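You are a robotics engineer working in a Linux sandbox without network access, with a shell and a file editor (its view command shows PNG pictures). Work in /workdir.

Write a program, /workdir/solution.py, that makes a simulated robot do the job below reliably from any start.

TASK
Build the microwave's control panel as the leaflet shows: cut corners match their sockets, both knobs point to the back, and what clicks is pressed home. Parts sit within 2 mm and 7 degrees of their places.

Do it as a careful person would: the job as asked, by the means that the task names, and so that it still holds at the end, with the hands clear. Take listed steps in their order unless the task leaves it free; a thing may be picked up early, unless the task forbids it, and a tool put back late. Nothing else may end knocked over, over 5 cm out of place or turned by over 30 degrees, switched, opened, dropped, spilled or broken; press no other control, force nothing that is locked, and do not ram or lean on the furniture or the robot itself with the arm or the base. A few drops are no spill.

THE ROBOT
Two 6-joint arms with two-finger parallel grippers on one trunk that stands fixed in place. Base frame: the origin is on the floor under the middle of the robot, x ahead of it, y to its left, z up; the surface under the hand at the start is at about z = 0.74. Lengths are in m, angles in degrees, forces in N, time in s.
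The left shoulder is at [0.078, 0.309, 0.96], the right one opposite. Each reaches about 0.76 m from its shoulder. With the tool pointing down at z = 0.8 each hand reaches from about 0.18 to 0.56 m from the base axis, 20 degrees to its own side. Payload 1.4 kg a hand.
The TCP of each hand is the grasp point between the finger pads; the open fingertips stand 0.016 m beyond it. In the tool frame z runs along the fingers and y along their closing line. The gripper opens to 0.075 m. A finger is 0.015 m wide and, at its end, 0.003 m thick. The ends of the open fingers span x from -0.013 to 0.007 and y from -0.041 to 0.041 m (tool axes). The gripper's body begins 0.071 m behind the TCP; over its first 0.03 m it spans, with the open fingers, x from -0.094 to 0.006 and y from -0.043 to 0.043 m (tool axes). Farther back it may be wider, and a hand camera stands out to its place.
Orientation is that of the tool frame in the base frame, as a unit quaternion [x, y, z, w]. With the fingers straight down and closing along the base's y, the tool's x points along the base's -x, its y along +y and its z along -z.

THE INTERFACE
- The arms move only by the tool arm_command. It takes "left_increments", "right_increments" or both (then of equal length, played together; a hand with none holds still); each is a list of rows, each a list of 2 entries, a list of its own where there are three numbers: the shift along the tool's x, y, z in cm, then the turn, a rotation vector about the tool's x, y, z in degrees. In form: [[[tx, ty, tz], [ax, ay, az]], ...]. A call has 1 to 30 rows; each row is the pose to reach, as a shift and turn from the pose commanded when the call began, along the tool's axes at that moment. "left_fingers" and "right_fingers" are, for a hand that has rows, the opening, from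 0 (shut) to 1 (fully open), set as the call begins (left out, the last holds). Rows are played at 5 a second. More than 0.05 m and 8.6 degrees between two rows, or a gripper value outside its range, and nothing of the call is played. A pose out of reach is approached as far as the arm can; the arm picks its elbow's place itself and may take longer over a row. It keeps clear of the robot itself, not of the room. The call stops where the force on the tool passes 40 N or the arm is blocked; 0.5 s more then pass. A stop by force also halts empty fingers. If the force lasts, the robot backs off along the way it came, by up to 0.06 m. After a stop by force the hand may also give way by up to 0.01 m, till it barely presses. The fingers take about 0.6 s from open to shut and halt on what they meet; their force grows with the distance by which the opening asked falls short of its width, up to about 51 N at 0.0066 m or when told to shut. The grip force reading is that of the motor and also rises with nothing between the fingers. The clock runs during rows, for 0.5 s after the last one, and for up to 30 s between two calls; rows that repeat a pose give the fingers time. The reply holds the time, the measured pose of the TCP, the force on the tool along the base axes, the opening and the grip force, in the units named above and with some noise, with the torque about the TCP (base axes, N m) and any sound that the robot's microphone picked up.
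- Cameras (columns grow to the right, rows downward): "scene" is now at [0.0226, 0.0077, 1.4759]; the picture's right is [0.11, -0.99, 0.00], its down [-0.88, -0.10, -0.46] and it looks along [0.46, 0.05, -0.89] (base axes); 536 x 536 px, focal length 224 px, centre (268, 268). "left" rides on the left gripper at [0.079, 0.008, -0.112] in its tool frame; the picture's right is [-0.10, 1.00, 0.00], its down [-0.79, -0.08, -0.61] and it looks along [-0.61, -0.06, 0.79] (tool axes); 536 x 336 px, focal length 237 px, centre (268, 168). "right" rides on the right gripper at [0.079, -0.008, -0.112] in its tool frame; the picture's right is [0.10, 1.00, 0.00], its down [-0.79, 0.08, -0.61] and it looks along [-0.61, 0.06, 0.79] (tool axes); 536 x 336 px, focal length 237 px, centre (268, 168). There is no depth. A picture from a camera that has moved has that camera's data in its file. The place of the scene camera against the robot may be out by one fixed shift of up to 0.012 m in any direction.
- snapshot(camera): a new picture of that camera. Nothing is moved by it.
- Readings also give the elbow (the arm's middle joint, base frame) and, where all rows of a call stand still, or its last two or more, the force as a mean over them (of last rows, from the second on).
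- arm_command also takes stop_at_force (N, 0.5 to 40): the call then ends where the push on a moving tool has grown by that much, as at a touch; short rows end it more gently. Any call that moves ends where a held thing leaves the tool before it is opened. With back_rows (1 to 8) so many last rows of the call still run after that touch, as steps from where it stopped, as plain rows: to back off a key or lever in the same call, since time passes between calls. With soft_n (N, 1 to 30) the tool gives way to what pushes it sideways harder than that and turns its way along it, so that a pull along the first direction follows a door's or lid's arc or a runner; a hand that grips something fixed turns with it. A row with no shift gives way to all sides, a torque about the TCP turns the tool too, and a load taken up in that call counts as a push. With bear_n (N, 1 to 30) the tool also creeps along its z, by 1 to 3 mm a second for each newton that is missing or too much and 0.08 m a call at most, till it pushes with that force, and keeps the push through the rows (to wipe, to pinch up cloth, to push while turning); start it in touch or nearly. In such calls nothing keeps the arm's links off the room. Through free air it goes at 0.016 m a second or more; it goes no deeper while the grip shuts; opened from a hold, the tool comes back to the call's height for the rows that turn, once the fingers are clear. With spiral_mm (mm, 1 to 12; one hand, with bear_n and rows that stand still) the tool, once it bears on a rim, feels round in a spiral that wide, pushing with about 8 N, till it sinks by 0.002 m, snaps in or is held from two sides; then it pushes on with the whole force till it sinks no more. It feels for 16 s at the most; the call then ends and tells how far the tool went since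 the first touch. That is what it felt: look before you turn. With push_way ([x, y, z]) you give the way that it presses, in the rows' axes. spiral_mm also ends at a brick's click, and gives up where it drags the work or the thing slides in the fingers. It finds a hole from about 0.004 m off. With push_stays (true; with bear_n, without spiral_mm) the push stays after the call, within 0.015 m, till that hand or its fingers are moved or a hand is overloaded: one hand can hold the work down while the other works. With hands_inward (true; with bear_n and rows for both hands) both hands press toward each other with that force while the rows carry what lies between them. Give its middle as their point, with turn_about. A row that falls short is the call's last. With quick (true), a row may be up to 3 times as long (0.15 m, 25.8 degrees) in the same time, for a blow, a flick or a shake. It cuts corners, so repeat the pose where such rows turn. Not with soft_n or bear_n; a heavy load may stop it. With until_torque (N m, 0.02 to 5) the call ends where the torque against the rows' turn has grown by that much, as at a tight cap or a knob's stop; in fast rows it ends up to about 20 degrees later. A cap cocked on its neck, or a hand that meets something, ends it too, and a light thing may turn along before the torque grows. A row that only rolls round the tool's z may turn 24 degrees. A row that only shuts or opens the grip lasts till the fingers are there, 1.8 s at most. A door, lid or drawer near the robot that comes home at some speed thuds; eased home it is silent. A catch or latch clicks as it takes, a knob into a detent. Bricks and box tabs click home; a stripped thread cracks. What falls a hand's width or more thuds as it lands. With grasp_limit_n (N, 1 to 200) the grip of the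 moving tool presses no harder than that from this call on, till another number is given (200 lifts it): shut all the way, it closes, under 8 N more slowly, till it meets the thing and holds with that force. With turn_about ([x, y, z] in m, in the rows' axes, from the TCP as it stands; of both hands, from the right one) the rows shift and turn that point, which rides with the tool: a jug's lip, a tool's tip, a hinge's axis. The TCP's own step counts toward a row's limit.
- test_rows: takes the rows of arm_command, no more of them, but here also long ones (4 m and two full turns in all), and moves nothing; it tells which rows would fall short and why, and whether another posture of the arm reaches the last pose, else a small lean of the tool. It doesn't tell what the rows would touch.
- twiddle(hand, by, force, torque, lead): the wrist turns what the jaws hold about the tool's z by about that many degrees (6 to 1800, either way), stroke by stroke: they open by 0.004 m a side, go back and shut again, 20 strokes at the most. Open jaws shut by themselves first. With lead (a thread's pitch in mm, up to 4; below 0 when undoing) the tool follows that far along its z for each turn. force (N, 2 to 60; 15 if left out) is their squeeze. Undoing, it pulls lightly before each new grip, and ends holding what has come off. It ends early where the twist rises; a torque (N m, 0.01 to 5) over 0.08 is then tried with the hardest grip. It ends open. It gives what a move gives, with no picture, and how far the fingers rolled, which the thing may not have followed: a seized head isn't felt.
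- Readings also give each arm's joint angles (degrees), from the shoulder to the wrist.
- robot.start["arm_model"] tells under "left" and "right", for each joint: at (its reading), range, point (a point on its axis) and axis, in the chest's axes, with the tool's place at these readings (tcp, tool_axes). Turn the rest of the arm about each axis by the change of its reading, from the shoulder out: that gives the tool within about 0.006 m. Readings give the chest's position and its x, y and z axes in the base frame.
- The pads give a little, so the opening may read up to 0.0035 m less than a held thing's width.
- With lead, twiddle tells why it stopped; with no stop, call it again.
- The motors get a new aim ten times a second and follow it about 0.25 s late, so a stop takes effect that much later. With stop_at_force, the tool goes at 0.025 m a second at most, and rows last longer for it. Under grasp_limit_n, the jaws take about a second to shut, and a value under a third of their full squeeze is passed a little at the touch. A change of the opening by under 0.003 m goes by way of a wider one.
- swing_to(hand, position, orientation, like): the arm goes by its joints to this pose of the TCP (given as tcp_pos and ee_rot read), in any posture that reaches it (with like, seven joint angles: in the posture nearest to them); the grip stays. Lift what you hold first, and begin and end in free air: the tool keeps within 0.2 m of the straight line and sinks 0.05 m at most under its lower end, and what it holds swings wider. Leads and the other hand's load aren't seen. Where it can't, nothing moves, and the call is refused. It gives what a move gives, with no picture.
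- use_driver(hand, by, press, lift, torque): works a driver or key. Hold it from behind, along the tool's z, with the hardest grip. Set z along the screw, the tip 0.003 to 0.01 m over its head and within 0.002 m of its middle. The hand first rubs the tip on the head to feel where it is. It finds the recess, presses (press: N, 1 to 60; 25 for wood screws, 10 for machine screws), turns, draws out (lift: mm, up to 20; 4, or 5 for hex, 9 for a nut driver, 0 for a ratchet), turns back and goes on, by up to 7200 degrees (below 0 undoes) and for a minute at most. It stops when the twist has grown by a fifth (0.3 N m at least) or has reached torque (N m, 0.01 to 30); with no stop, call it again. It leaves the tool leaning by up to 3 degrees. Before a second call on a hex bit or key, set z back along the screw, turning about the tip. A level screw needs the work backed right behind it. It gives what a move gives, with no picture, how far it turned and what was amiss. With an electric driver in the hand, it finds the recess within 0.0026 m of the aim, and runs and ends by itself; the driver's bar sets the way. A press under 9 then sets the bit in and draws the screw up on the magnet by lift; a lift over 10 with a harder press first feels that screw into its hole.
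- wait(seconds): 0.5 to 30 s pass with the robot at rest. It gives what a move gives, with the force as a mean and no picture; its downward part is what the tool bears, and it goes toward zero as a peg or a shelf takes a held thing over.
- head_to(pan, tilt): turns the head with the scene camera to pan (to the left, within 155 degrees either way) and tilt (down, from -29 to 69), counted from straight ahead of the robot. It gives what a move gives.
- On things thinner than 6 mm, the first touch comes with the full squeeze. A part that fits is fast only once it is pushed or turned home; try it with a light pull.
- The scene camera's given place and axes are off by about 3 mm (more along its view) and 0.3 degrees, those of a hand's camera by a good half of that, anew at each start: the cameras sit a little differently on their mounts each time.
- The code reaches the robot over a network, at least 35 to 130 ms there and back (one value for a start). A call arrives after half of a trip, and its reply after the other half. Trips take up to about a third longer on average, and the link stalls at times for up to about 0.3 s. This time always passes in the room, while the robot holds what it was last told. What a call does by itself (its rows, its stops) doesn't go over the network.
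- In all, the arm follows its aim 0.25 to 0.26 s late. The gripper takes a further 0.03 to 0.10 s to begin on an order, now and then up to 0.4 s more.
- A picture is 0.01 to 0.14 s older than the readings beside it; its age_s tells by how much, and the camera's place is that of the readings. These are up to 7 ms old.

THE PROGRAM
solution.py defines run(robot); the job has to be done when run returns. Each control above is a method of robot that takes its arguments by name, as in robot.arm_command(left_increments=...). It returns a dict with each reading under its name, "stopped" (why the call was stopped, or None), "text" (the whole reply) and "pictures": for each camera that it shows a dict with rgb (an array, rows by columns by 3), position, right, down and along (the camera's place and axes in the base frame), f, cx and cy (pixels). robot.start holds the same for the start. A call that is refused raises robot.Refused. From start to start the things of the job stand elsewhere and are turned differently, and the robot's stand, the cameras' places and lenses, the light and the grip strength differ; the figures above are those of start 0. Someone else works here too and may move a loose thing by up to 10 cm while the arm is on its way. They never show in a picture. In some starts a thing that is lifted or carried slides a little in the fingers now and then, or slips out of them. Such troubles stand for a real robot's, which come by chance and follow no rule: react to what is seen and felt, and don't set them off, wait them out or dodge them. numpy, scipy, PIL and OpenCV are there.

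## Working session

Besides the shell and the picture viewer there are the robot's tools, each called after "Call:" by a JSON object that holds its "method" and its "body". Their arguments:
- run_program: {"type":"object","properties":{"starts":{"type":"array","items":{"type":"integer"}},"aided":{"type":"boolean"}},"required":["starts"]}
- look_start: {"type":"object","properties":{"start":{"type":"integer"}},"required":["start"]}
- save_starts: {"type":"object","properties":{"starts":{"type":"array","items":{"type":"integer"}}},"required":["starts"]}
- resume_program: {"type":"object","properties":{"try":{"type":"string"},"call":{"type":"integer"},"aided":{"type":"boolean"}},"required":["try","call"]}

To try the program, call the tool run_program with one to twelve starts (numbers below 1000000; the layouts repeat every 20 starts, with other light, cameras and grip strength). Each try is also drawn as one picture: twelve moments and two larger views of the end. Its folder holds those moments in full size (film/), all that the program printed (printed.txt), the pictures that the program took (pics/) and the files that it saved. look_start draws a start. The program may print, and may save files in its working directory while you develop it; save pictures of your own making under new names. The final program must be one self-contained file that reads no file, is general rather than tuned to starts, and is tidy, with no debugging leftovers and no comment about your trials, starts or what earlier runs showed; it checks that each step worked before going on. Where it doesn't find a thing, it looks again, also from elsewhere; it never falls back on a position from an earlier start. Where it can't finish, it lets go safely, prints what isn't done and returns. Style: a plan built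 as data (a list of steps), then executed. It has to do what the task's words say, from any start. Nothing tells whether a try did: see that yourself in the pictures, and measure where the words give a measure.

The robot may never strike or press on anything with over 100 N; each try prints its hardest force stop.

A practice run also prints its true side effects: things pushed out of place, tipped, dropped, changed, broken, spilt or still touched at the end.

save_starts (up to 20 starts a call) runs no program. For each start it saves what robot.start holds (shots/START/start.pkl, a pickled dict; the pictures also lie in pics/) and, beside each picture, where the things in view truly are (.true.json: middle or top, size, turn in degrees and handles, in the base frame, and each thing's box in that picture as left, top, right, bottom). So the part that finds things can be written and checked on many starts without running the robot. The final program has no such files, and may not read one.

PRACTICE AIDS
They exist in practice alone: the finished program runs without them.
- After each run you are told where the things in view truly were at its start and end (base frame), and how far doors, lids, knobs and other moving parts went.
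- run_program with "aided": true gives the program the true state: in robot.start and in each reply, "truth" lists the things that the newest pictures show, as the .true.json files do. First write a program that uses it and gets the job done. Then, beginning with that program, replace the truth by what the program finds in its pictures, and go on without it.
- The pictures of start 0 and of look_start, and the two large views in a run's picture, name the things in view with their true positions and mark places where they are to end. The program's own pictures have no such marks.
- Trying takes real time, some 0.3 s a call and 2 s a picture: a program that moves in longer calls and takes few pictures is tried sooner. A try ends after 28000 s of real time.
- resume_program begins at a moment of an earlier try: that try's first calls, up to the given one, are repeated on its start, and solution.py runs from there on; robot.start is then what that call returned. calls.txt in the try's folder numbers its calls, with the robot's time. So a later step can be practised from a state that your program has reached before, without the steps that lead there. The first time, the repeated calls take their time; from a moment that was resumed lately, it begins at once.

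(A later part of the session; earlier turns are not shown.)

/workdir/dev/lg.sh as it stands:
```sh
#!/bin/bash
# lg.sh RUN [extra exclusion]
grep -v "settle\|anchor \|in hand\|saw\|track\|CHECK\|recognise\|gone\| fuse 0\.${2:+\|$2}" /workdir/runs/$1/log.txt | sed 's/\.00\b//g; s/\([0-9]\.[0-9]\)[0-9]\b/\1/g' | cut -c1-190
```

```bash
cd /workdir && grep -m1 -B6 "TROUBLE" runs/024_start3/log.txt | cut -c1-260; grep -m1 -B6 "TROUBLE" runs/024_start1/log.txt | cut -c1-260; echo; dev/lg.sh 024_start1 "inspect\|stops so far" | sed -n '/PICK fascia/,/POKE/p' | sed 's/MISS True//' | cut -c1-150; dev/lg.sh 024_start2 "inspect\|stops so far" | sed -n '/PICK start key/,$p' | grep -v "^ \|^Tr\|^Ref" | sed 's/MISS True//; s/\[switch[^]]*\][^]]*\][^]]*\]//' | cut -c1-140
```

```text
c360 v109 anchor right 14 0 0.59 643 [-0.22 0.16 0.48 0.07 -0.01 -0.03]
c360 v110   settle [0.26 1.96 11.83]
c361 v110   settle [0.93 1.10 4.15]
c362 v110   settle [1.35 0.63 3.74]
c363 v110   settle [-0.04 0.43 0.79]
c364 v110 TEXT [stops so far: 1, the hardest at 40 N stopped in row 9 (right hand): the force on the tool passed its limit at 40 N (the readings are from after the stop); the commanded pose is now the measured one]
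c364 v110 TROUBLE the right arm was stopped: stopped in row 9 (right hand): the force on the tool passed its limit at 40 N (the readings are from after the stop); the commanded pose is now the measured one
c612 v196   settle [-0.12 -1.31 14.28]
c613 v196   settle [1.88 -1.70 2.70]
c614 v196   settle [0.24 -0.99 1.12]
c615 v196   settle [2.28 0.61 0.24]
c616 v196   settle [0.41 1.93 -0.24]
c618 v196 TEXT [heard: snap stops so far: 1, the hardest at 40 N stopped in row 11 (left hand): the force on the tool passed its limit at 40 N (the readings are from after the stop); the commanded pose is now the measured one]
c618 v196 TROUBLE the left arm was stopped: stopped in row 11 (left hand): the force on the tool passed its limit at 40 N (the readings are from after the stop); the commanded pose is now the measured one

c576 v184 PICK fascia [301.8 134.6] -96.4 left cost 0.0 width 24.2 opening 35.2 pitch 16 heading -6.5
c587 v187   gripped 22.7 60.1
c591 v189 SEAT -90.6 pitch 16.2 heading -0.9 leeway 53.5 tip 10.0
c594 v190    [-5.1 -1.8 26.6 -0.1 0.7 0.2] [[ timer [505 66 774] [756 791] -90 0]]
c594 v190  way [0 0 16.3 0 0 0] [0 0 -3]
c599 v191    [-0.1 0.1 -0.9 -0.0 -0.1 0.0] [[ timer [505 66 774] [756 791] -90 0] [fascia [505 81 788] [779 796] -90 1]]
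c601 v192    [1.0 2.5 3.4 0.5 -1.4 0.6] [[ timer [505 66 774] [756 791] -90 0] [fascia [506 80 778] [764 792] -90 2]]
c603 v193    [1 1.7 4.0 0.0 -1.5 0.4] [[ timer [505 66 774] [756 791] -90 0] [fascia [505 80 778] [763 792] -90 2]]
c605 v194    [0.9 1.3 4.0 -0.1 -1.5 0.2] [[ timer [505 66 774] [756 791] -90 0] [fascia [505 80 778] [763 792] -90 2]]
c608 v195   AFTER [1.1 0.4 4.5 0.8 -1.8 -0.0] 0.8 [[ timer [505 66 774] [756 791] -90 0] [fascia [505 80 778] [764 791] -90 2]]
c609 v195 POKE [503.2 70.7 40.1] left pitch 16 heading 0
c452 v143 PICK start keycap [413.0 21.0] 165.4 right cost 0.0 width 19.8 opening 39.8 pitch 16 heading -14.5
c468 v147   gripped 18.5 59.8
c472 v149 SEAT -90.6 pitch 16.5 heading 88.7 leeway 35.2 tip 11.9
c475 v150    [1.3 1.9 20.8 0.1 0.8 -0.2] [[keycap [507 -72 799] [788 811] -91 1] ]
c475 v150  way [2 -2 11.4 4.2 7.1 0] [-2.1 2.1 -3.5]
c477 v151    [-2.2 0.3 0.2 0.5 13.9 0.5] [[keycap [503 -75 789] [776 802] -90 9]]
c479 v152    [3.1 0.0 0.4 -0.4 -12.6 -0.2] [[keycap [502 -74 790] [777 803] -91 7]]
c482 v153    [-3.4 0.1 0.7 0.3 12.2 -0.3] [[keycap [502 -73 789] [777 802] -90 8]]
c484 v154    [-6.0 6.8 3.5 2.0 -8.9 -0.3] []
c485 v154  way [2 2 11.4 -4.2 7.1 0] [-2.1 -2.1 -3.5]
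c487 v155    [-0.2 -1.5 -0.5 0.2 -0.6 0.0] [[keycap [506 -73 788] [776 801] -90 6]]
c490 v156    [-3.4 -1.2 0.0 0.1 13.8 0.3] [[keycap [507 -73 788] [776 801] -90 7]]
c496 v157    [1.2 -2.1 -0.0 -0.2 -0.9 0.0] [[keycap [506 -75 789] [776 802] -89 10]]
c498 v158    [-3.8 -0.3 4.4 0.4 -13.0 0.4] [[keycap [505 -62 782] [769 794] -90 14] ]
c498 v158   gauge 0.0
c499 v158  way [-2 -2 11.4 4.2 -7.1 0] [2.1 2.1 -3.5]
c501 v159    [-0.5 1.0 -0.2 -0.4 -0.6 -0.4] [[keycap [503 -65 789] [776 801] -90 9] ]
c503 v160    [-1.7 -0.1 -10.6 0.0 4.5 0.1] [[keycap [505 -68 777] [765 788] -90 1]]
c505 v161    [-0.7 -0.1 -9.3 -0.2 0.1 0.1] [[keycap [505 -68 778] [766 790] -90 5]]
c507 v162    [-9.3 -1.3 -6.3 0.1 18.8 -0.0] [[keycap [504 -68 784] [772 795] -90 5]]
c510 v163   AFTER [-0.1 0.2 -0.7 -4.7 -1.2 -0.9] 0.6 [[keycap [495 -68 775] [759 790] -90 29] ]
c511 v163 POKE [502.1 -72.4 47.6] right pitch 16 heading 90
c516 v164   poked [4.5 -1.4 4.6 -0.7 0.2 -0.0]
c518 v165   AFTER [-0.1 -0.2 -1.6 -4.2 -1.6 -2.0] 0.6 [[keycap [495 -68 775] [759 791] -92 29] ]
c519 v165 PICK stop keycap [372.1 -271.7] 126.5 right cost 0.0 width 19.8 opening 39.8 pitch 16 heading -53.4
c532 v168   gripped 18.8 60.3
c536 v170 SEAT -90.6 pitch 16.0 heading 89.1 leeway 30.4 tip 12.2
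c540 v171    [-2.2 5.1 25.7 1.1 1.4 -0.2] [[keycap [510 -45 805] [794 816] 90 2] ]
c540 v171  way [2 2 11.4 -4.2 7.1 0] [-2.1 -2.1 -3.5]
c542 v172    [0.0 -0.5 1.0 0.1 -0.0 -0.4] [[keycap [508 -50 790] [778 803] 89 8] ]
c544 v173    [-3.2 -0.0 -12.2 0.8 4.2 -0.6] [[keycap [505 -44 777] [765 788] 90 0] ]
c546 v174    [-1.2 -0.3 -11.9 -0.3 0.3 0.5] [[keycap [505 -44 777] [765 789] 91 4] ]
c548 v175    [-1.4 -0.2 -11.6 -0.1 0.7 0.2] [[keycap [505 -44 777] [765 789] 91 4] ]
c551 v176   AFTER [-0.5 0.0 1.4 1.0 1.6 -0.2] 0.8 [[keycap [505 -44 777] [766 788] 90 0] ]
c552 v176 POKE [502.4 -48.4 47.6] right pitch 16 heading 90
c558 v177   poked [5.8 3.1 2.4 -0.2 1.4 0.5]
c560 v178   AFTER [0.5 -0.3 -1.1 -0.6 1.5 1.1] 0.8 [[keycap [505 -46 777] [764 789] 90 12] ]
c563 v178 PICK fascia [619.5 57.4] 108.1 left cost 1.0 width 24.2 opening 35.2 pitch 16 heading 18.1
c572 v181   gripped 22.8 60.1
c576 v183 PUT [410 200] 60
c580 v184   down [-0.2 1.7 -0.6 0.1 -0.1 -0.2]
c583 v184 PICK fascia [408.3 200.6] 59.7 left cost 0.0 width 58 opening 75 pitch 16 heading 59.7
c592 v187   gripped 57.4 60
c596 v189 SEAT -90.6 pitch 15.8 heading -90.7 leeway 31.4 tip 4.4
c600 v190   MISS False [1.8 -1.4 29.2 -0.3 -0.0 -0.3] [[ timer [505 16 774] [756 791] -90 0] [fascia [504 30 802] [793 810] -90 0]]
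c600 v190  way [0 0 16.3 0 0 0] [0 0 -3]
c603 v191   MISS False [-0.0 0.8 -1.6 0.1 -0.1 -0.0] [[ timer [505 16 774] [756 791] -90 0] [fascia [506 32 786] [778 794] -90 0]]
c605 v192   MISS False [2.0 -0.5 4.3 -0.1 -1.8 -0.1] [[ timer [505 16 774] [756 791] -90 0] [fascia [505 30 778] [764 792] -90 2]]
c607 v193   MISS False [1.3 0.1 4.6 -0.4 -1.8 0.0] [[ timer [505 16 774] [756 791] -90 0] [fascia [505 30 778] [764 792] -90 2]]
c609 v194   MISS False [1.1 0.1 4.3 -0.3 -1.7 -0.0] [[ timer [505 16 774] [756 791] -90 0] [fascia [505 30 778] [764 792] -90 2]]
c612 v195   AFTER [0.4 0.7 4.9 0.0 -0.7 -0.0] 0.7 [[ timer [505 16 774] [756 791] -90 0] [fascia [505 30 778] [764 793] -90 2]]
c613 v195 POKE [503.3 25.5 40.1] left pitch 23 heading -60
c618 v196   poked [-1.8 -0.4 -4.4 0.7 -0.5 -0.1]
c620 v197   AFTER [0.3 -0.0 -1.6 0.2 0.0 0.6] 0.5 [[ timer [505 16 774] [756 791] -90 0] [fascia [506 30 778] [764 793] -90 2]]
c623 v197 PICK bezel [329.5 -379.5] 84.7 right cost 1.0 width 28 opening 48 pitch 16 heading -95.2
c634 v200   gripped 26.7 59.7
c638 v202 PUT [330 -200] 120
c642 v203   down [1.1 1.8 -0.5 0.1 -0.1 0.1]
c647 v203 PICK bezel [327.7 -199.9] 120.1 left cost 0.0 width 28 opening 48 pitch 23 heading -59.8
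c667 v208   gripped 26.7 59.9
c671 v210 SEAT 89.3 pitch 22.9 heading -92.0 leeway 37.6 tip 5.0
c674 v211    [5.1 1.2 18.2 -0.5 -0.5 0.1] [[module [505 144 765] [756 774] -90 0] [ bezel [504 150 802] [797 808] -90 1]]
c674 v211  way [2.6 -2.6 10.1 -6.2 -2.6 0] [-2.1 2.1 -3.5]
c677 v212    [0.3 1.1 -1.6 0.0 0.1 -0.0] [[module [505 144 765] [756 774] -90 0] [ bezel [506 148 792] [785 800] -90 5]]
c679 v213    [1.6 -0.0 1.8 -0.2 -0.3 0.1] [[module [505 144 765] [756 774] -90 0] [ bezel [505 147 786] [780 792] -90 1]]
c679 v213   gauge -2.1
c680 v213  way [2.6 2.6 10.1 6.2 -2.6 0] [-2.1 -2.1 -3.5]
c682 v214    [0.3 -1.0 -0.9 -0.8 -0.4 -0.2] [[module [505 144 765] [756 774] -90 0] [ bezel [504 147 792] [784 801] -91 8]]
c683 v214 TEXT [heard: snap]
c684 v215    [-0.3 -0.4 0.7 -0.1 1.2 0.2] [[module [505 144 765] [756 774] -90 0] [ bezel [506 144 784] [777 791] -90 2]]
c687 v216   AFTER [-0.2 -0.5 1.0 -1.9 1.3 0.1] 0.8 [[module [505 144 765] [756 774] -90 0] [ bezel [505 144 784] [777 791] -90 2]]
c690 v216 PICK small knob [566.2 -242.2] 118.3 right cost 1.0 width 28 opening 48 pitch 16 heading -1.6
c698 v219   gripped 26.8 60.1
c702 v221 PUT [570 -240] 180
c706 v222   down [0.9 0.1 -0.2 -0.1 -0.2 -0.3]
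c709 v222 PICK small knob [569.0 -240.1] 179.7 right cost 0.1 width 28 opening 48 pitch 30 heading -30.3
c717 v225   gripped 26.6 60
c721 v227 SEAT -90.6 pitch 30.7 heading 56.9 leeway 32.6 tip 4.5
c724 v228    [1.3 -1.0 24.9 -0.5 -0.7 -0.6] [[lector [505 74 774] [756 791] -90 0] [l knob [503 71 815] [806 824] -96 1]]
c724 v228  way [1.0 -1.0 16.5 8.8 8.8 0] [-2.1 2.1 -3.5]
c726 v229    [1.0 0.2 -0.8 -0.0 -0.0 -0.2] [[lector [505 74 774] [756 791] -90 0] [l knob [502 69 805] [792 819] -94 14]]
c728 v230    [3.7 -3.2 3.6 -0.5 -1.0 -0.3] [[lector [506 74 774] [756 792] -90 1] [l knob [501 68 794] [785 803] -95 1]]
c728 v230   gauge -12.9
c729 v230  way [1.0 1.0 16.5 -8.8 8.8 0] [-2.1 -2.1 -3.5]
c735 v231    [2.4 -1.6 -2.6 -0.4 -0.3 -0.5] [[lector [508 76 782] [764 800] -92 1] [l knob [505 68 803] [790 816] -96 14]]
c741 v232    [2.0 -0.9 -2.5 -0.3 -0.3 -0.0] [[lector [508 76 780] [761 799] -93 4] [l knob [506 68 803] [790 816] -96 13]]
c747 v233    [-3.1 2.5 3.4 0.6 0.6 0.3] [[lector [505 74 777] [757 797] -87 8] [l knob [510 72 810] [797 823] -95 13]]
c749 v234    [-2.4 5.7 9.2 0.9 0.5 -0.0] [[lector [505 74 773] [756 791] -90 0] [l knob [510 74 800] [790 809] -94 3]]
c749 v234   gauge -0.5
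c749 v234 CRASH Traceback (most recent call last):
```

```bash
cd /workdir && ls -la src dev && wc -l src/*.py && cat build.sh
```

```text
dev:
total 844
drwxr-xr-x 2 agent agent   4096 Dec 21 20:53 .
drwxr-xr-x 8 agent agent   4096 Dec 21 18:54 ..
-rw-r--r-- 1 agent agent   3058 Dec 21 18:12 am.py
-rw-r--r-- 1 agent agent   2076 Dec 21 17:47 arm0.py
-rw-r--r-- 1 agent agent 506028 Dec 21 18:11 ba.pkl
-rw-r--r-- 1 agent agent   3347 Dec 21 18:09 ba.py
-rw-r--r-- 1 agent agent   1197 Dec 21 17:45 base.py
-rw-r--r-- 1 agent agent   1580 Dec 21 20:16 bias.py
-rw-r--r-- 1 agent agent   1009 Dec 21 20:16 bias2.py
-rw-r--r-- 1 agent agent   1382 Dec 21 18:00 bmodel.py
-rw-r--r-- 1 agent agent   1000 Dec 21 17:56 crop.py
-rw-r--r-- 1 agent agent   4057 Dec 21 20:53 dbg.py
-rw-r--r-- 1 agent agent   1114 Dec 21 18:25 e1.py
-rw-r--r-- 1 agent agent  67524 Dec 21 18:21 fb18.pkl
-rw-r--r-- 1 agent agent  67410 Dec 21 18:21 fb7.pkl
-rw-r--r-- 1 agent agent  67410 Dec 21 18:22 fb9.pkl
-rw-r--r-- 1 agent agent  13702 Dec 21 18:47 fing.pkl
-rw-r--r-- 1 agent agent   3156 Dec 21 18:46 fing.py
-rw-r--r-- 1 agent agent   1589 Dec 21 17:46 kin.py
-rwxr-xr-x 1 agent agent    225 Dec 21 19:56 lg.sh
-rw-r--r-- 1 agent agent    833 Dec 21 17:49 mont.py
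-rw-r--r-- 1 agent agent    498 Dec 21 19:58 moves.py
-rw-r--r-- 1 agent agent   2537 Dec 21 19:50 plansim.py
-rw-r--r-- 1 agent agent   3368 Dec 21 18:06 pmodel.py
-rw-r--r-- 1 agent agent    532 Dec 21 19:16 ramp.py
-rw-r--r-- 1 agent agent   1761 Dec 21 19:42 show.py
-rw-r--r-- 1 agent agent    987 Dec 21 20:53 sm.py
-rw-r--r-- 1 agent agent   8938 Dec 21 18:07 vis.py
-rw-r--r-- 1 agent agent    551 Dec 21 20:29 x_full.py
-rw-r--r-- 1 agent agent   2212 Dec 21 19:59 x_job.py
-rw-r--r-- 1 agent agent   1024 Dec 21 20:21 x_pop.py
-rw-r--r-- 1 agent agent   4784 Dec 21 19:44 x_seat.py
-rw-r--r-- 1 agent agent   2266 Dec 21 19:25 x_servo.py
-rw-r--r-- 1 agent agent   2273 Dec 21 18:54 x_survey.py

src:
total 112
drwxr-xr-x 2 agent agent  4096 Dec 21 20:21 .
drwxr-xr-x 8 agent agent  4096 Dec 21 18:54 ..
-rw-r--r-- 1 agent agent  3078 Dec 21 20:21 a_geometry.py
-rw-r--r-- 1 agent agent  3924 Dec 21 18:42 b_shapes.py
-rw-r--r-- 1 agent agent  6309 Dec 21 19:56 c_parts.py
-rw-r--r-- 1 agent agent  2112 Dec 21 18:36 d_kinematics.py
-rw-r--r-- 1 agent agent  7989 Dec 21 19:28 e_fitting.py
-rw-r--r-- 1 agent agent 10054 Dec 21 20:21 f_arm.py
-rw-r--r-- 1 agent agent 18580 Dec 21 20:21 g_seeing.py
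-rw-r--r-- 1 agent agent  4550 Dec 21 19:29 h_planning.py
-rw-r--r-- 1 agent agent  6205 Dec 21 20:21 i_routes.py
-rw-r--r-- 1 agent agent 10696 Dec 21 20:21 j_handling.py
-rw-r--r-- 1 agent agent  7561 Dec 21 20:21 k_seating.py
-rw-r--r-- 1 agent agent  4716 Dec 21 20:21 l_job.py
  103 src/a_geometry.py
   80 src/b_shapes.py
  131 src/c_parts.py
   40 src/d_kinematics.py
  152 src/e_fitting.py
  204 src/f_arm.py
  320 src/g_seeing.py
   87 src/h_planning.py
  120 src/i_routes.py
  233 src/j_handling.py
  164 src/k_seating.py
  115 src/l_job.py
 1749 total
#!/bin/bash
# usage: build.sh main-file   (debug build)
cd /workdir; cat src/[a-w]_*.py dev/dbg.py "$@" > solution.py; python3 -c "import solution" 
```

```bash
cd /workdir && cat src/a_geometry.py src/b_shapes.py src/c_parts.py
```

```text
"""Builds the microwave's control panel with two arms and their hand cameras.

Lengths are in mm and angles in degrees. The world frame is the base frame, lowered to the table top.
A pose is a 4 x 4 matrix. A part's frame has its origin under the part's middle; on the finished panel
its x runs from left to right and its y points to the back.
"""
import re
from dataclasses import dataclass

import cv2
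import numpy as np
from scipy.spatial.transform import Rotation

# ---------------------------------------------------------------- geometry

UP = np.array([0.0, 0.0, 1.0])


def rot(vector):
    return Rotation.from_rotvec(np.reshape(vector, (-1, 3)), degrees=True).as_matrix().reshape(np.shape(vector) + (3,))


def turn(axis, angle):
    """Rotations about the x, y or z axis (0, 1, 2); the angle may be an array."""
    angle = np.radians(angle)
    R = np.zeros(np.shape(angle) + (3, 3))
    i, j = (axis + 1) % 3, (axis + 2) % 3
    R[..., axis, axis] = 1
    R[..., i, i] = R[..., j, j] = np.cos(angle)
    R[..., j, i] = np.sin(angle)
    R[..., i, j] = -R[..., j, i]
    return R


def frame(p=(0, 0, 0), R=None, yaw=0.0):
    R = turn(2, yaw) if R is None else R
    T = np.zeros(np.broadcast_shapes(np.shape(p)[:-1], R.shape[:-2]) + (4, 4))
    T[..., :3, :3], T[..., :3, 3], T[..., 3, 3] = R, p, 1
    return T


def inv(T):
    R = np.swapaxes(T[..., :3, :3], -1, -2)
    return frame(-(R @ T[..., :3, 3:])[..., 0], R)


def apply(T, X):
    X = np.asarray(X, float)
    return X @ np.swapaxes(T[..., :3, :3], -1, -2) + (T[..., None, :3, 3] if X.ndim > 1 else T[..., :3, 3])


def nudge(d):
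    """The pose for a shift and a rotation vector."""
    d = np.asarray(d, float)
    return frame(d[..., :3], rot(d[..., 3:]))


def gap(A, B):
    """The shift and rotation vector from pose A to pose B, along A's axes."""
    D = inv(A) @ B
    vector = Rotation.from_matrix(D[..., :3, :3].reshape(-1, 3, 3)).as_rotvec(degrees=True)
    return np.concatenate([D[..., :3, 3], vector.reshape(D.shape[:-2] + (3,))], -1)


def carry_over(T):
    """The matrix that turns a small nudge of the frame T into the same motion as a nudge of its parent frame."""
    R = T[:3, :3]
    return np.block([[R, np.radians(np.cross(T[:3, 3], R.T).T)], [np.zeros((3, 3)), R]])


def raised(T, height):
    return frame(np.multiply.outer(height, UP)) @ T


def yaw_of(T):
    return np.degrees(np.arctan2(T[..., 1, 0], T[..., 0, 0]))


def tilt_of(T):
    return np.degrees(np.arccos(np.clip(T[..., 2, 2], -1, 1)))


def level(T, z=0.0):
    return frame([T[0, 3], T[1, 3], z], yaw=yaw_of(T))


def apart(A, B):
    return np.linalg.norm(A[..., :2, 3] - B[..., :2, 3], axis=-1)


def wrap(angle, period=360.0):
    return (angle + period / 2) % period - period / 2


def unit(v):
    return v / np.maximum(np.linalg.norm(v, axis=-1, keepdims=True), 1e-9)


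def pointing(heading, pitch):
    """Tool axes with the fingers down, the camera looking along the heading and the fingers lifted toward it by the pitch."""
    return turn(2, heading) @ turn(1, 180 - np.asarray(pitch, float))


# ---------------------------------------------------------------- shapes

PAINT = dict(table=(105, 122, 148), board=(35, 125, 55), cream=(205, 195, 175), steel=(140, 138, 130),
             black=(50, 50, 52), white=(215, 212, 205), red=(205, 40, 40), green=(35, 140, 50), pane=(65, 95, 65),
             orange=(205, 120, 35), brown=(115, 70, 45), wood=(160, 110, 70), blue=(45, 95, 175),
             zinc=(150, 143, 115), brass=(150, 125, 50), fascia=(185, 185, 185))
PAINTS = list(PAINT)
RGB = np.array(list(PAINT.values()), float)


def rect(width, depth, cut=0.0, at=(0, 0)):
    x, y = width / 2, depth / 2
    corner = [(x, y - cut), (x - cut, y)] if cut else [(x, y)]
    return np.array([(-x, -y), (x, -y), *corner, (-x, y)]) + at


def span(x0, x1, y0, y1):
    return rect(abs(x1 - x0), abs(y1 - y0), at=((x0 + x1) / 2, (y0 + y1) / 2))


def disc(diameter, at=(0, 0), corners=16):
    angle = np.arange(corners) * 2 * np.pi / corners
    return diameter / 2 * np.c_[np.cos(angle), np.sin(angle)] + at


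def grown(outline, by):
    after = unit(np.roll(outline, -1, 0) - outline)[:, ::-1] * [1, -1]
    before = np.roll(after, 1, 0)
    return outline + by * (before + after) / (1 + (before * after).sum(1))[:, None]


def prism(outline, z0, z1, paint, top=None, T=np.eye(4)):
    """A convex solid: its lower corners, its upper corners and its paint."""
    top = outline if top is None else top
    return apply(T, np.c_[outline, np.full(len(top), z0)]), apply(T, np.c_[top, np.full(len(top), z1)]), paint


def decal(outline, z, paint):
    return prism(outline, z - 0.2, z + 0.05, paint)


def ring(inner, outer, z0, z1, paint):
    return [prism(np.array([outer[i - 1], outer[i], inner[i], inner[i - 1]]), z0, z1, paint) for i in range(len(inner))]


class Shape:
    """Convex solids, with their faces for casting rays and points along their edges for fitting."""

    def __init__(self, solids, step=1.5):
        normals, offsets, paints, self.first, points = [], [], [], [], []
        for low, high, paint in solids:
            n = len(low)
            sides = unit(np.cross(np.roll(low, -1, 0) - low, high - low))
            top = unit(np.cross(high, np.roll(high, -1, 0)).sum(0))
            self.first.append(len(normals))
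            normals += [*sides, top, -top]
            offsets += [*(sides * low).sum(1), top @ high[0], -top @ low[0]]
            paints += [PAINTS.index(paint)] * (n + 2)
            for i in range(n if step else 0):
                j = (i + 1) % n
                for a, b, other, rounded in ((low[i], low[j], -top, 0), (high[i], high[j], top, 0), (low[j], high[j], sides[j], n > 12)):
                    count = int(np.linalg.norm(b - a) / step + 0.61)
                    points += [np.r_[a + (b - a) * (k + 0.5) / count, unit(b - a), sides[i], other, rounded] for k in range(count)]
        self.solids, self.normals, self.offsets, self.paints = solids, np.array(normals), np.array(offsets), np.array(paints)
        self.points, self.tangents, self.face_a, self.face_b, rounded = np.hsplit(np.reshape(points, (-1, 13)), [3, 6, 9, 12])
        self.rounded = rounded[:, 0] > 0
        self.corners = np.vstack([np.vstack(solid[:2]) for solid in solids])

    def cast(self, T, rays):
        """Depth and face at which a camera's rays meet the shape, posed at T before it (inf and -1 for a miss)."""
        slope = (self.normals @ T[:3, :3].T).astype('f4') @ rays.T.astype('f4')
        slope[slope == 0] = 1e-9
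        meet = (self.offsets - self.normals @ inv(T)[:3, 3]).astype('f4')[:, None] / slope
        enter = np.where(slope < 0, meet, np.float32(-1e9))
        near = np.maximum.reduceat(enter, self.first)
        far = np.minimum.reduceat(np.where(slope > 0, meet, np.float32(1e9)), self.first)
        depth = np.where((near < far) & (near > 0), near, np.inf).min(0)
        return depth, np.where(np.isfinite(depth), (enter == depth).argmax(0), -1)


# ---------------------------------------------------------------- the parts, the board and the hand


@dataclass
class Grip:
    """Where the fingers take a part: along its x, at which heading, how wide, with their tips how high, and how much wider they may open."""
    x: float
    heading: float
    width: float
    tip: float
    room: float = 20.0


@dataclass(eq=False)
class Kind:
    """A sort of part; it looks the same when turned by its period."""
    name: str
    colour: str
    shape: Shape
    period: float
    grips: list

    def __post_init__(self):
        self.size = np.ptp(self.shape.corners, axis=0)
        self.round = any(grip.heading % 90 for grip in self.grips)


def box_grips(width, depth, tip):
    return [Grip(0, heading, width if heading % 180 else depth, tip) for heading in (-90, 0, 90, 180)]


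def round_grips(diameter, tip):
    return [Grip(0, heading, diameter, tip) for heading in range(-150, 181, 30)]


def shafted(outline, paint):
    return Shape([prism(outline, 0, 15.9, paint), prism(disc(11.3), 15.9, 17.7, 'brass'), prism(disc(5.6), 15.9, 34, 'steel')])


def capped(base, shoulder, cap, height, paint, marks=()):
    return Shape([prism(base, 0, shoulder, paint), prism(cap, shoulder, height - 1.5, paint),
                  prism(cap, height - 1.5, height, paint, grown(cap, -1.5)), *marks])


def knob(diameter):
    pointer = span(-1, 1, 0.15 * diameter, 0.46 * diameter)
    return Shape([prism(disc(diameter, corners=32), 0, 17, 'white'), decal(pointer, 17, 'black')])


def fascia():
    def block(x0, x1, y0, y1, z0=13.2):
        return prism(span(x0, x1, y0, y1), z0, 16, 'fascia')

    solids, x = [block(-160, 160, -29.1, -27, 0), block(-160, 160, 27, 29.1, 0)], -160
    for at, width, depth in ((-114, 43.6, 19.7), (-44, 8, 8), (14, 8, 8), (74, 14.8, 20.7), (98, 14.8, 20.7), (126, 19.7, 27.8)):
        left, right = at - width / 2, at + width / 2
        solids += [block(x, left, -27, 27), block(left, right, depth / 2, 27), block(left, right, -27, -depth / 2)]
        x = right
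    return Shape(solids + [block(x, 160, -27, 27)], 2.5)


def fuse():
    lying = frame([0, 0, 3], turn(0, 90))
    return Shape([prism(disc(6), -10, 10, 'white', T=lying), prism(disc(6.2), 10, 16, 'steel', T=lying),
                  prism(disc(6.2), -16, -10, 'steel', T=lying)], 1.0)


def board():
    solids = [prism(rect(329.1, 67.3), -BOARD_TOP, -1.4, 'black'), prism(rect(319.2, 57.5), -1.4, 0, 'board')]
    for x, outline in ((-114, rect(50, 28, 7)), (-74, rect(16, 22, 5)), (-44, rect(30, 34, 8)), (14, rect(42, 42, 10)),
                       (50, disc(16)), (74, rect(12, 20)), (98, rect(12, 20)), (126, rect(24, 34))):
        solids += ring(grown(outline, 0.67) + (x, 0), grown(outline, 2.6) + (x, 0), 0, RIM, 'cream')
    for x in (-151, 151):
        solids += [prism(disc(11.1, (x, 0)), 0, 7.5, 'cream'), prism(disc(6, (x, 0)), 7.5, 18, 'cream')]
    return Shape(solids, 2.5)


def fingers(opening, step=0.0):
    solids = []
    for side in (-1, 1):
        tip, middle, root = (span(x0, x1, side * (opening / 2 + y0), side * (opening / 2 + y1))
                             for x0, x1, y0, y1 in ((-7, 4.6, 0.4, 3.3), (-25.6, 6.9, -0.4, 6.9), (-73, 7.3, 6.2, 22.3)))
        solids += [prism(middle, -14, 16, 'black', tip), prism(root, -52, -14, 'black', middle)]
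    return Shape(solids, step)


def palm(opening):
    half = opening / 2
    return Shape([prism(span(-100, 9, -max(48, half + 24), max(48, half + 24)), -110, -60, 'black')]
                 + [prism(span(-80, 8, side * (half + 4), side * (half + 24)), -60, -52, 'black') for side in (-1, 1)], 0)


BOARD_TOP, RIM, GROOVE = 16.6, 4.75, 12.0
BOARD = board()
CLIPS = Shape([prism(span(-22.5, -13.5, side * 9, side * 15), 0, 12.5, 'steel') for side in (-1, 1)], 0)
BOLT_TABS = Shape([prism(rect(376, 26), -BOARD_TOP, -8, 'black')], 0)
STRIPES = [decal(rect(11, 1.5, at=(0, y)), 31, 'white') for y in (-4, 0, 4)]

FUSE = Kind('fuse', 'white', fuse(), 180, [Grip(0, heading, 32, 0.8) for heading in (0, 180)])
BLOCK = Kind('grooved block', 'warm', Shape([prism(rect(40, 16), 0, 14, 'wood')]), 180, [])
BUZZER = Kind('buzzer', 'dark', Shape([prism(disc(16, corners=24), 0, 13, 'black'), decal(disc(3, corners=8), 13, 'steel')], 1.0),
              30, round_grips(16, 6.5))
RELAY = Kind('relay', 'warm', Shape([prism(rect(16, 22, 5.1), 0, 16.4, 'orange')], 1.0), 360, box_grips(16, 22, 7.5))
DISPLAY = Kind('display module', 'blue', Shape([prism(rect(50, 28, 7), 0, 16.4, 'blue'), decal(rect(38, 16), 16.4, 'black')]),
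               360, box_grips(50, 28, 7.5))
TIMER = Kind('timer', 'zinc', shafted(rect(42, 42, 10), 'zinc'), 360, box_grips(42, 42, 7.5))
SELECTOR = Kind('selector', 'warm', shafted(rect(30, 34, 8), 'brown'), 360, box_grips(30, 34, 7.5))
SWITCH = Kind('microswitch', 'dark', Shape([prism(rect(12, 20), 0, 13.4, 'black'), prism(rect(4, 6), 13.4, 16, 'white')], 1.0),
              180, box_grips(12, 20, 6.5))
PLUNGER = Kind('door plunger', 'dark', capped(rect(24, 34), 18, rect(18.7, 26.7), 31, 'black', STRIPES), 180, box_grips(24, 34, 8))
START_KEY = Kind('start keycap', 'green', capped(rect(17, 25), 8.7, rect(13.7, 19.8), 22, 'green'), 180, box_grips(13.7, 19.8, 12))
STOP_KEY = Kind('stop keycap', 'red', capped(rect(17, 25), 8.7, rect(13.7, 19.8), 22, 'red'), 180, box_grips(13.7, 19.8, 12))
FASCIA = Kind('fascia', 'white', fascia(), 360, [Grip(x, heading, 58, 5) for x in (-30, 0, 30) for heading in (0, 180)]
              + [Grip(x, heading, width, 9.5, 11) for x, width in ((98.8, 34.8), (-147.9, 24.2), (147.9, 24.2)) for heading in (-90, 90)])
BEZEL = Kind('bezel', 'dark', Shape(ring(rect(42.8, 18.3), rect(52, 28), 3.1, 11, 'black') + [prism(rect(42.8, 18.3), 0, 3.4, 'pane')]),
             180, box_grips(52, 28, 4.8))
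SMALL_KNOB = Kind('small knob', 'white', knob(28), 360, round_grips(28, 5))
LARGE_KNOB = Kind('large knob', 'white', knob(38), 360, round_grips(38, 5))
KINDS = (FUSE, BLOCK, BUZZER, RELAY, DISPLAY, TIMER, SELECTOR, SWITCH, PLUNGER, START_KEY, STOP_KEY, FASCIA, BEZEL, SMALL_KNOB, LARGE_KNOB)


@dataclass(eq=False)
class Thing:
    """A part in the world, with how well and from how far it was last seen."""
    kind: Kind
    pose: np.ndarray
    score: float = 1.0
    distance: float = 0.0
    fitted: bool = False
```

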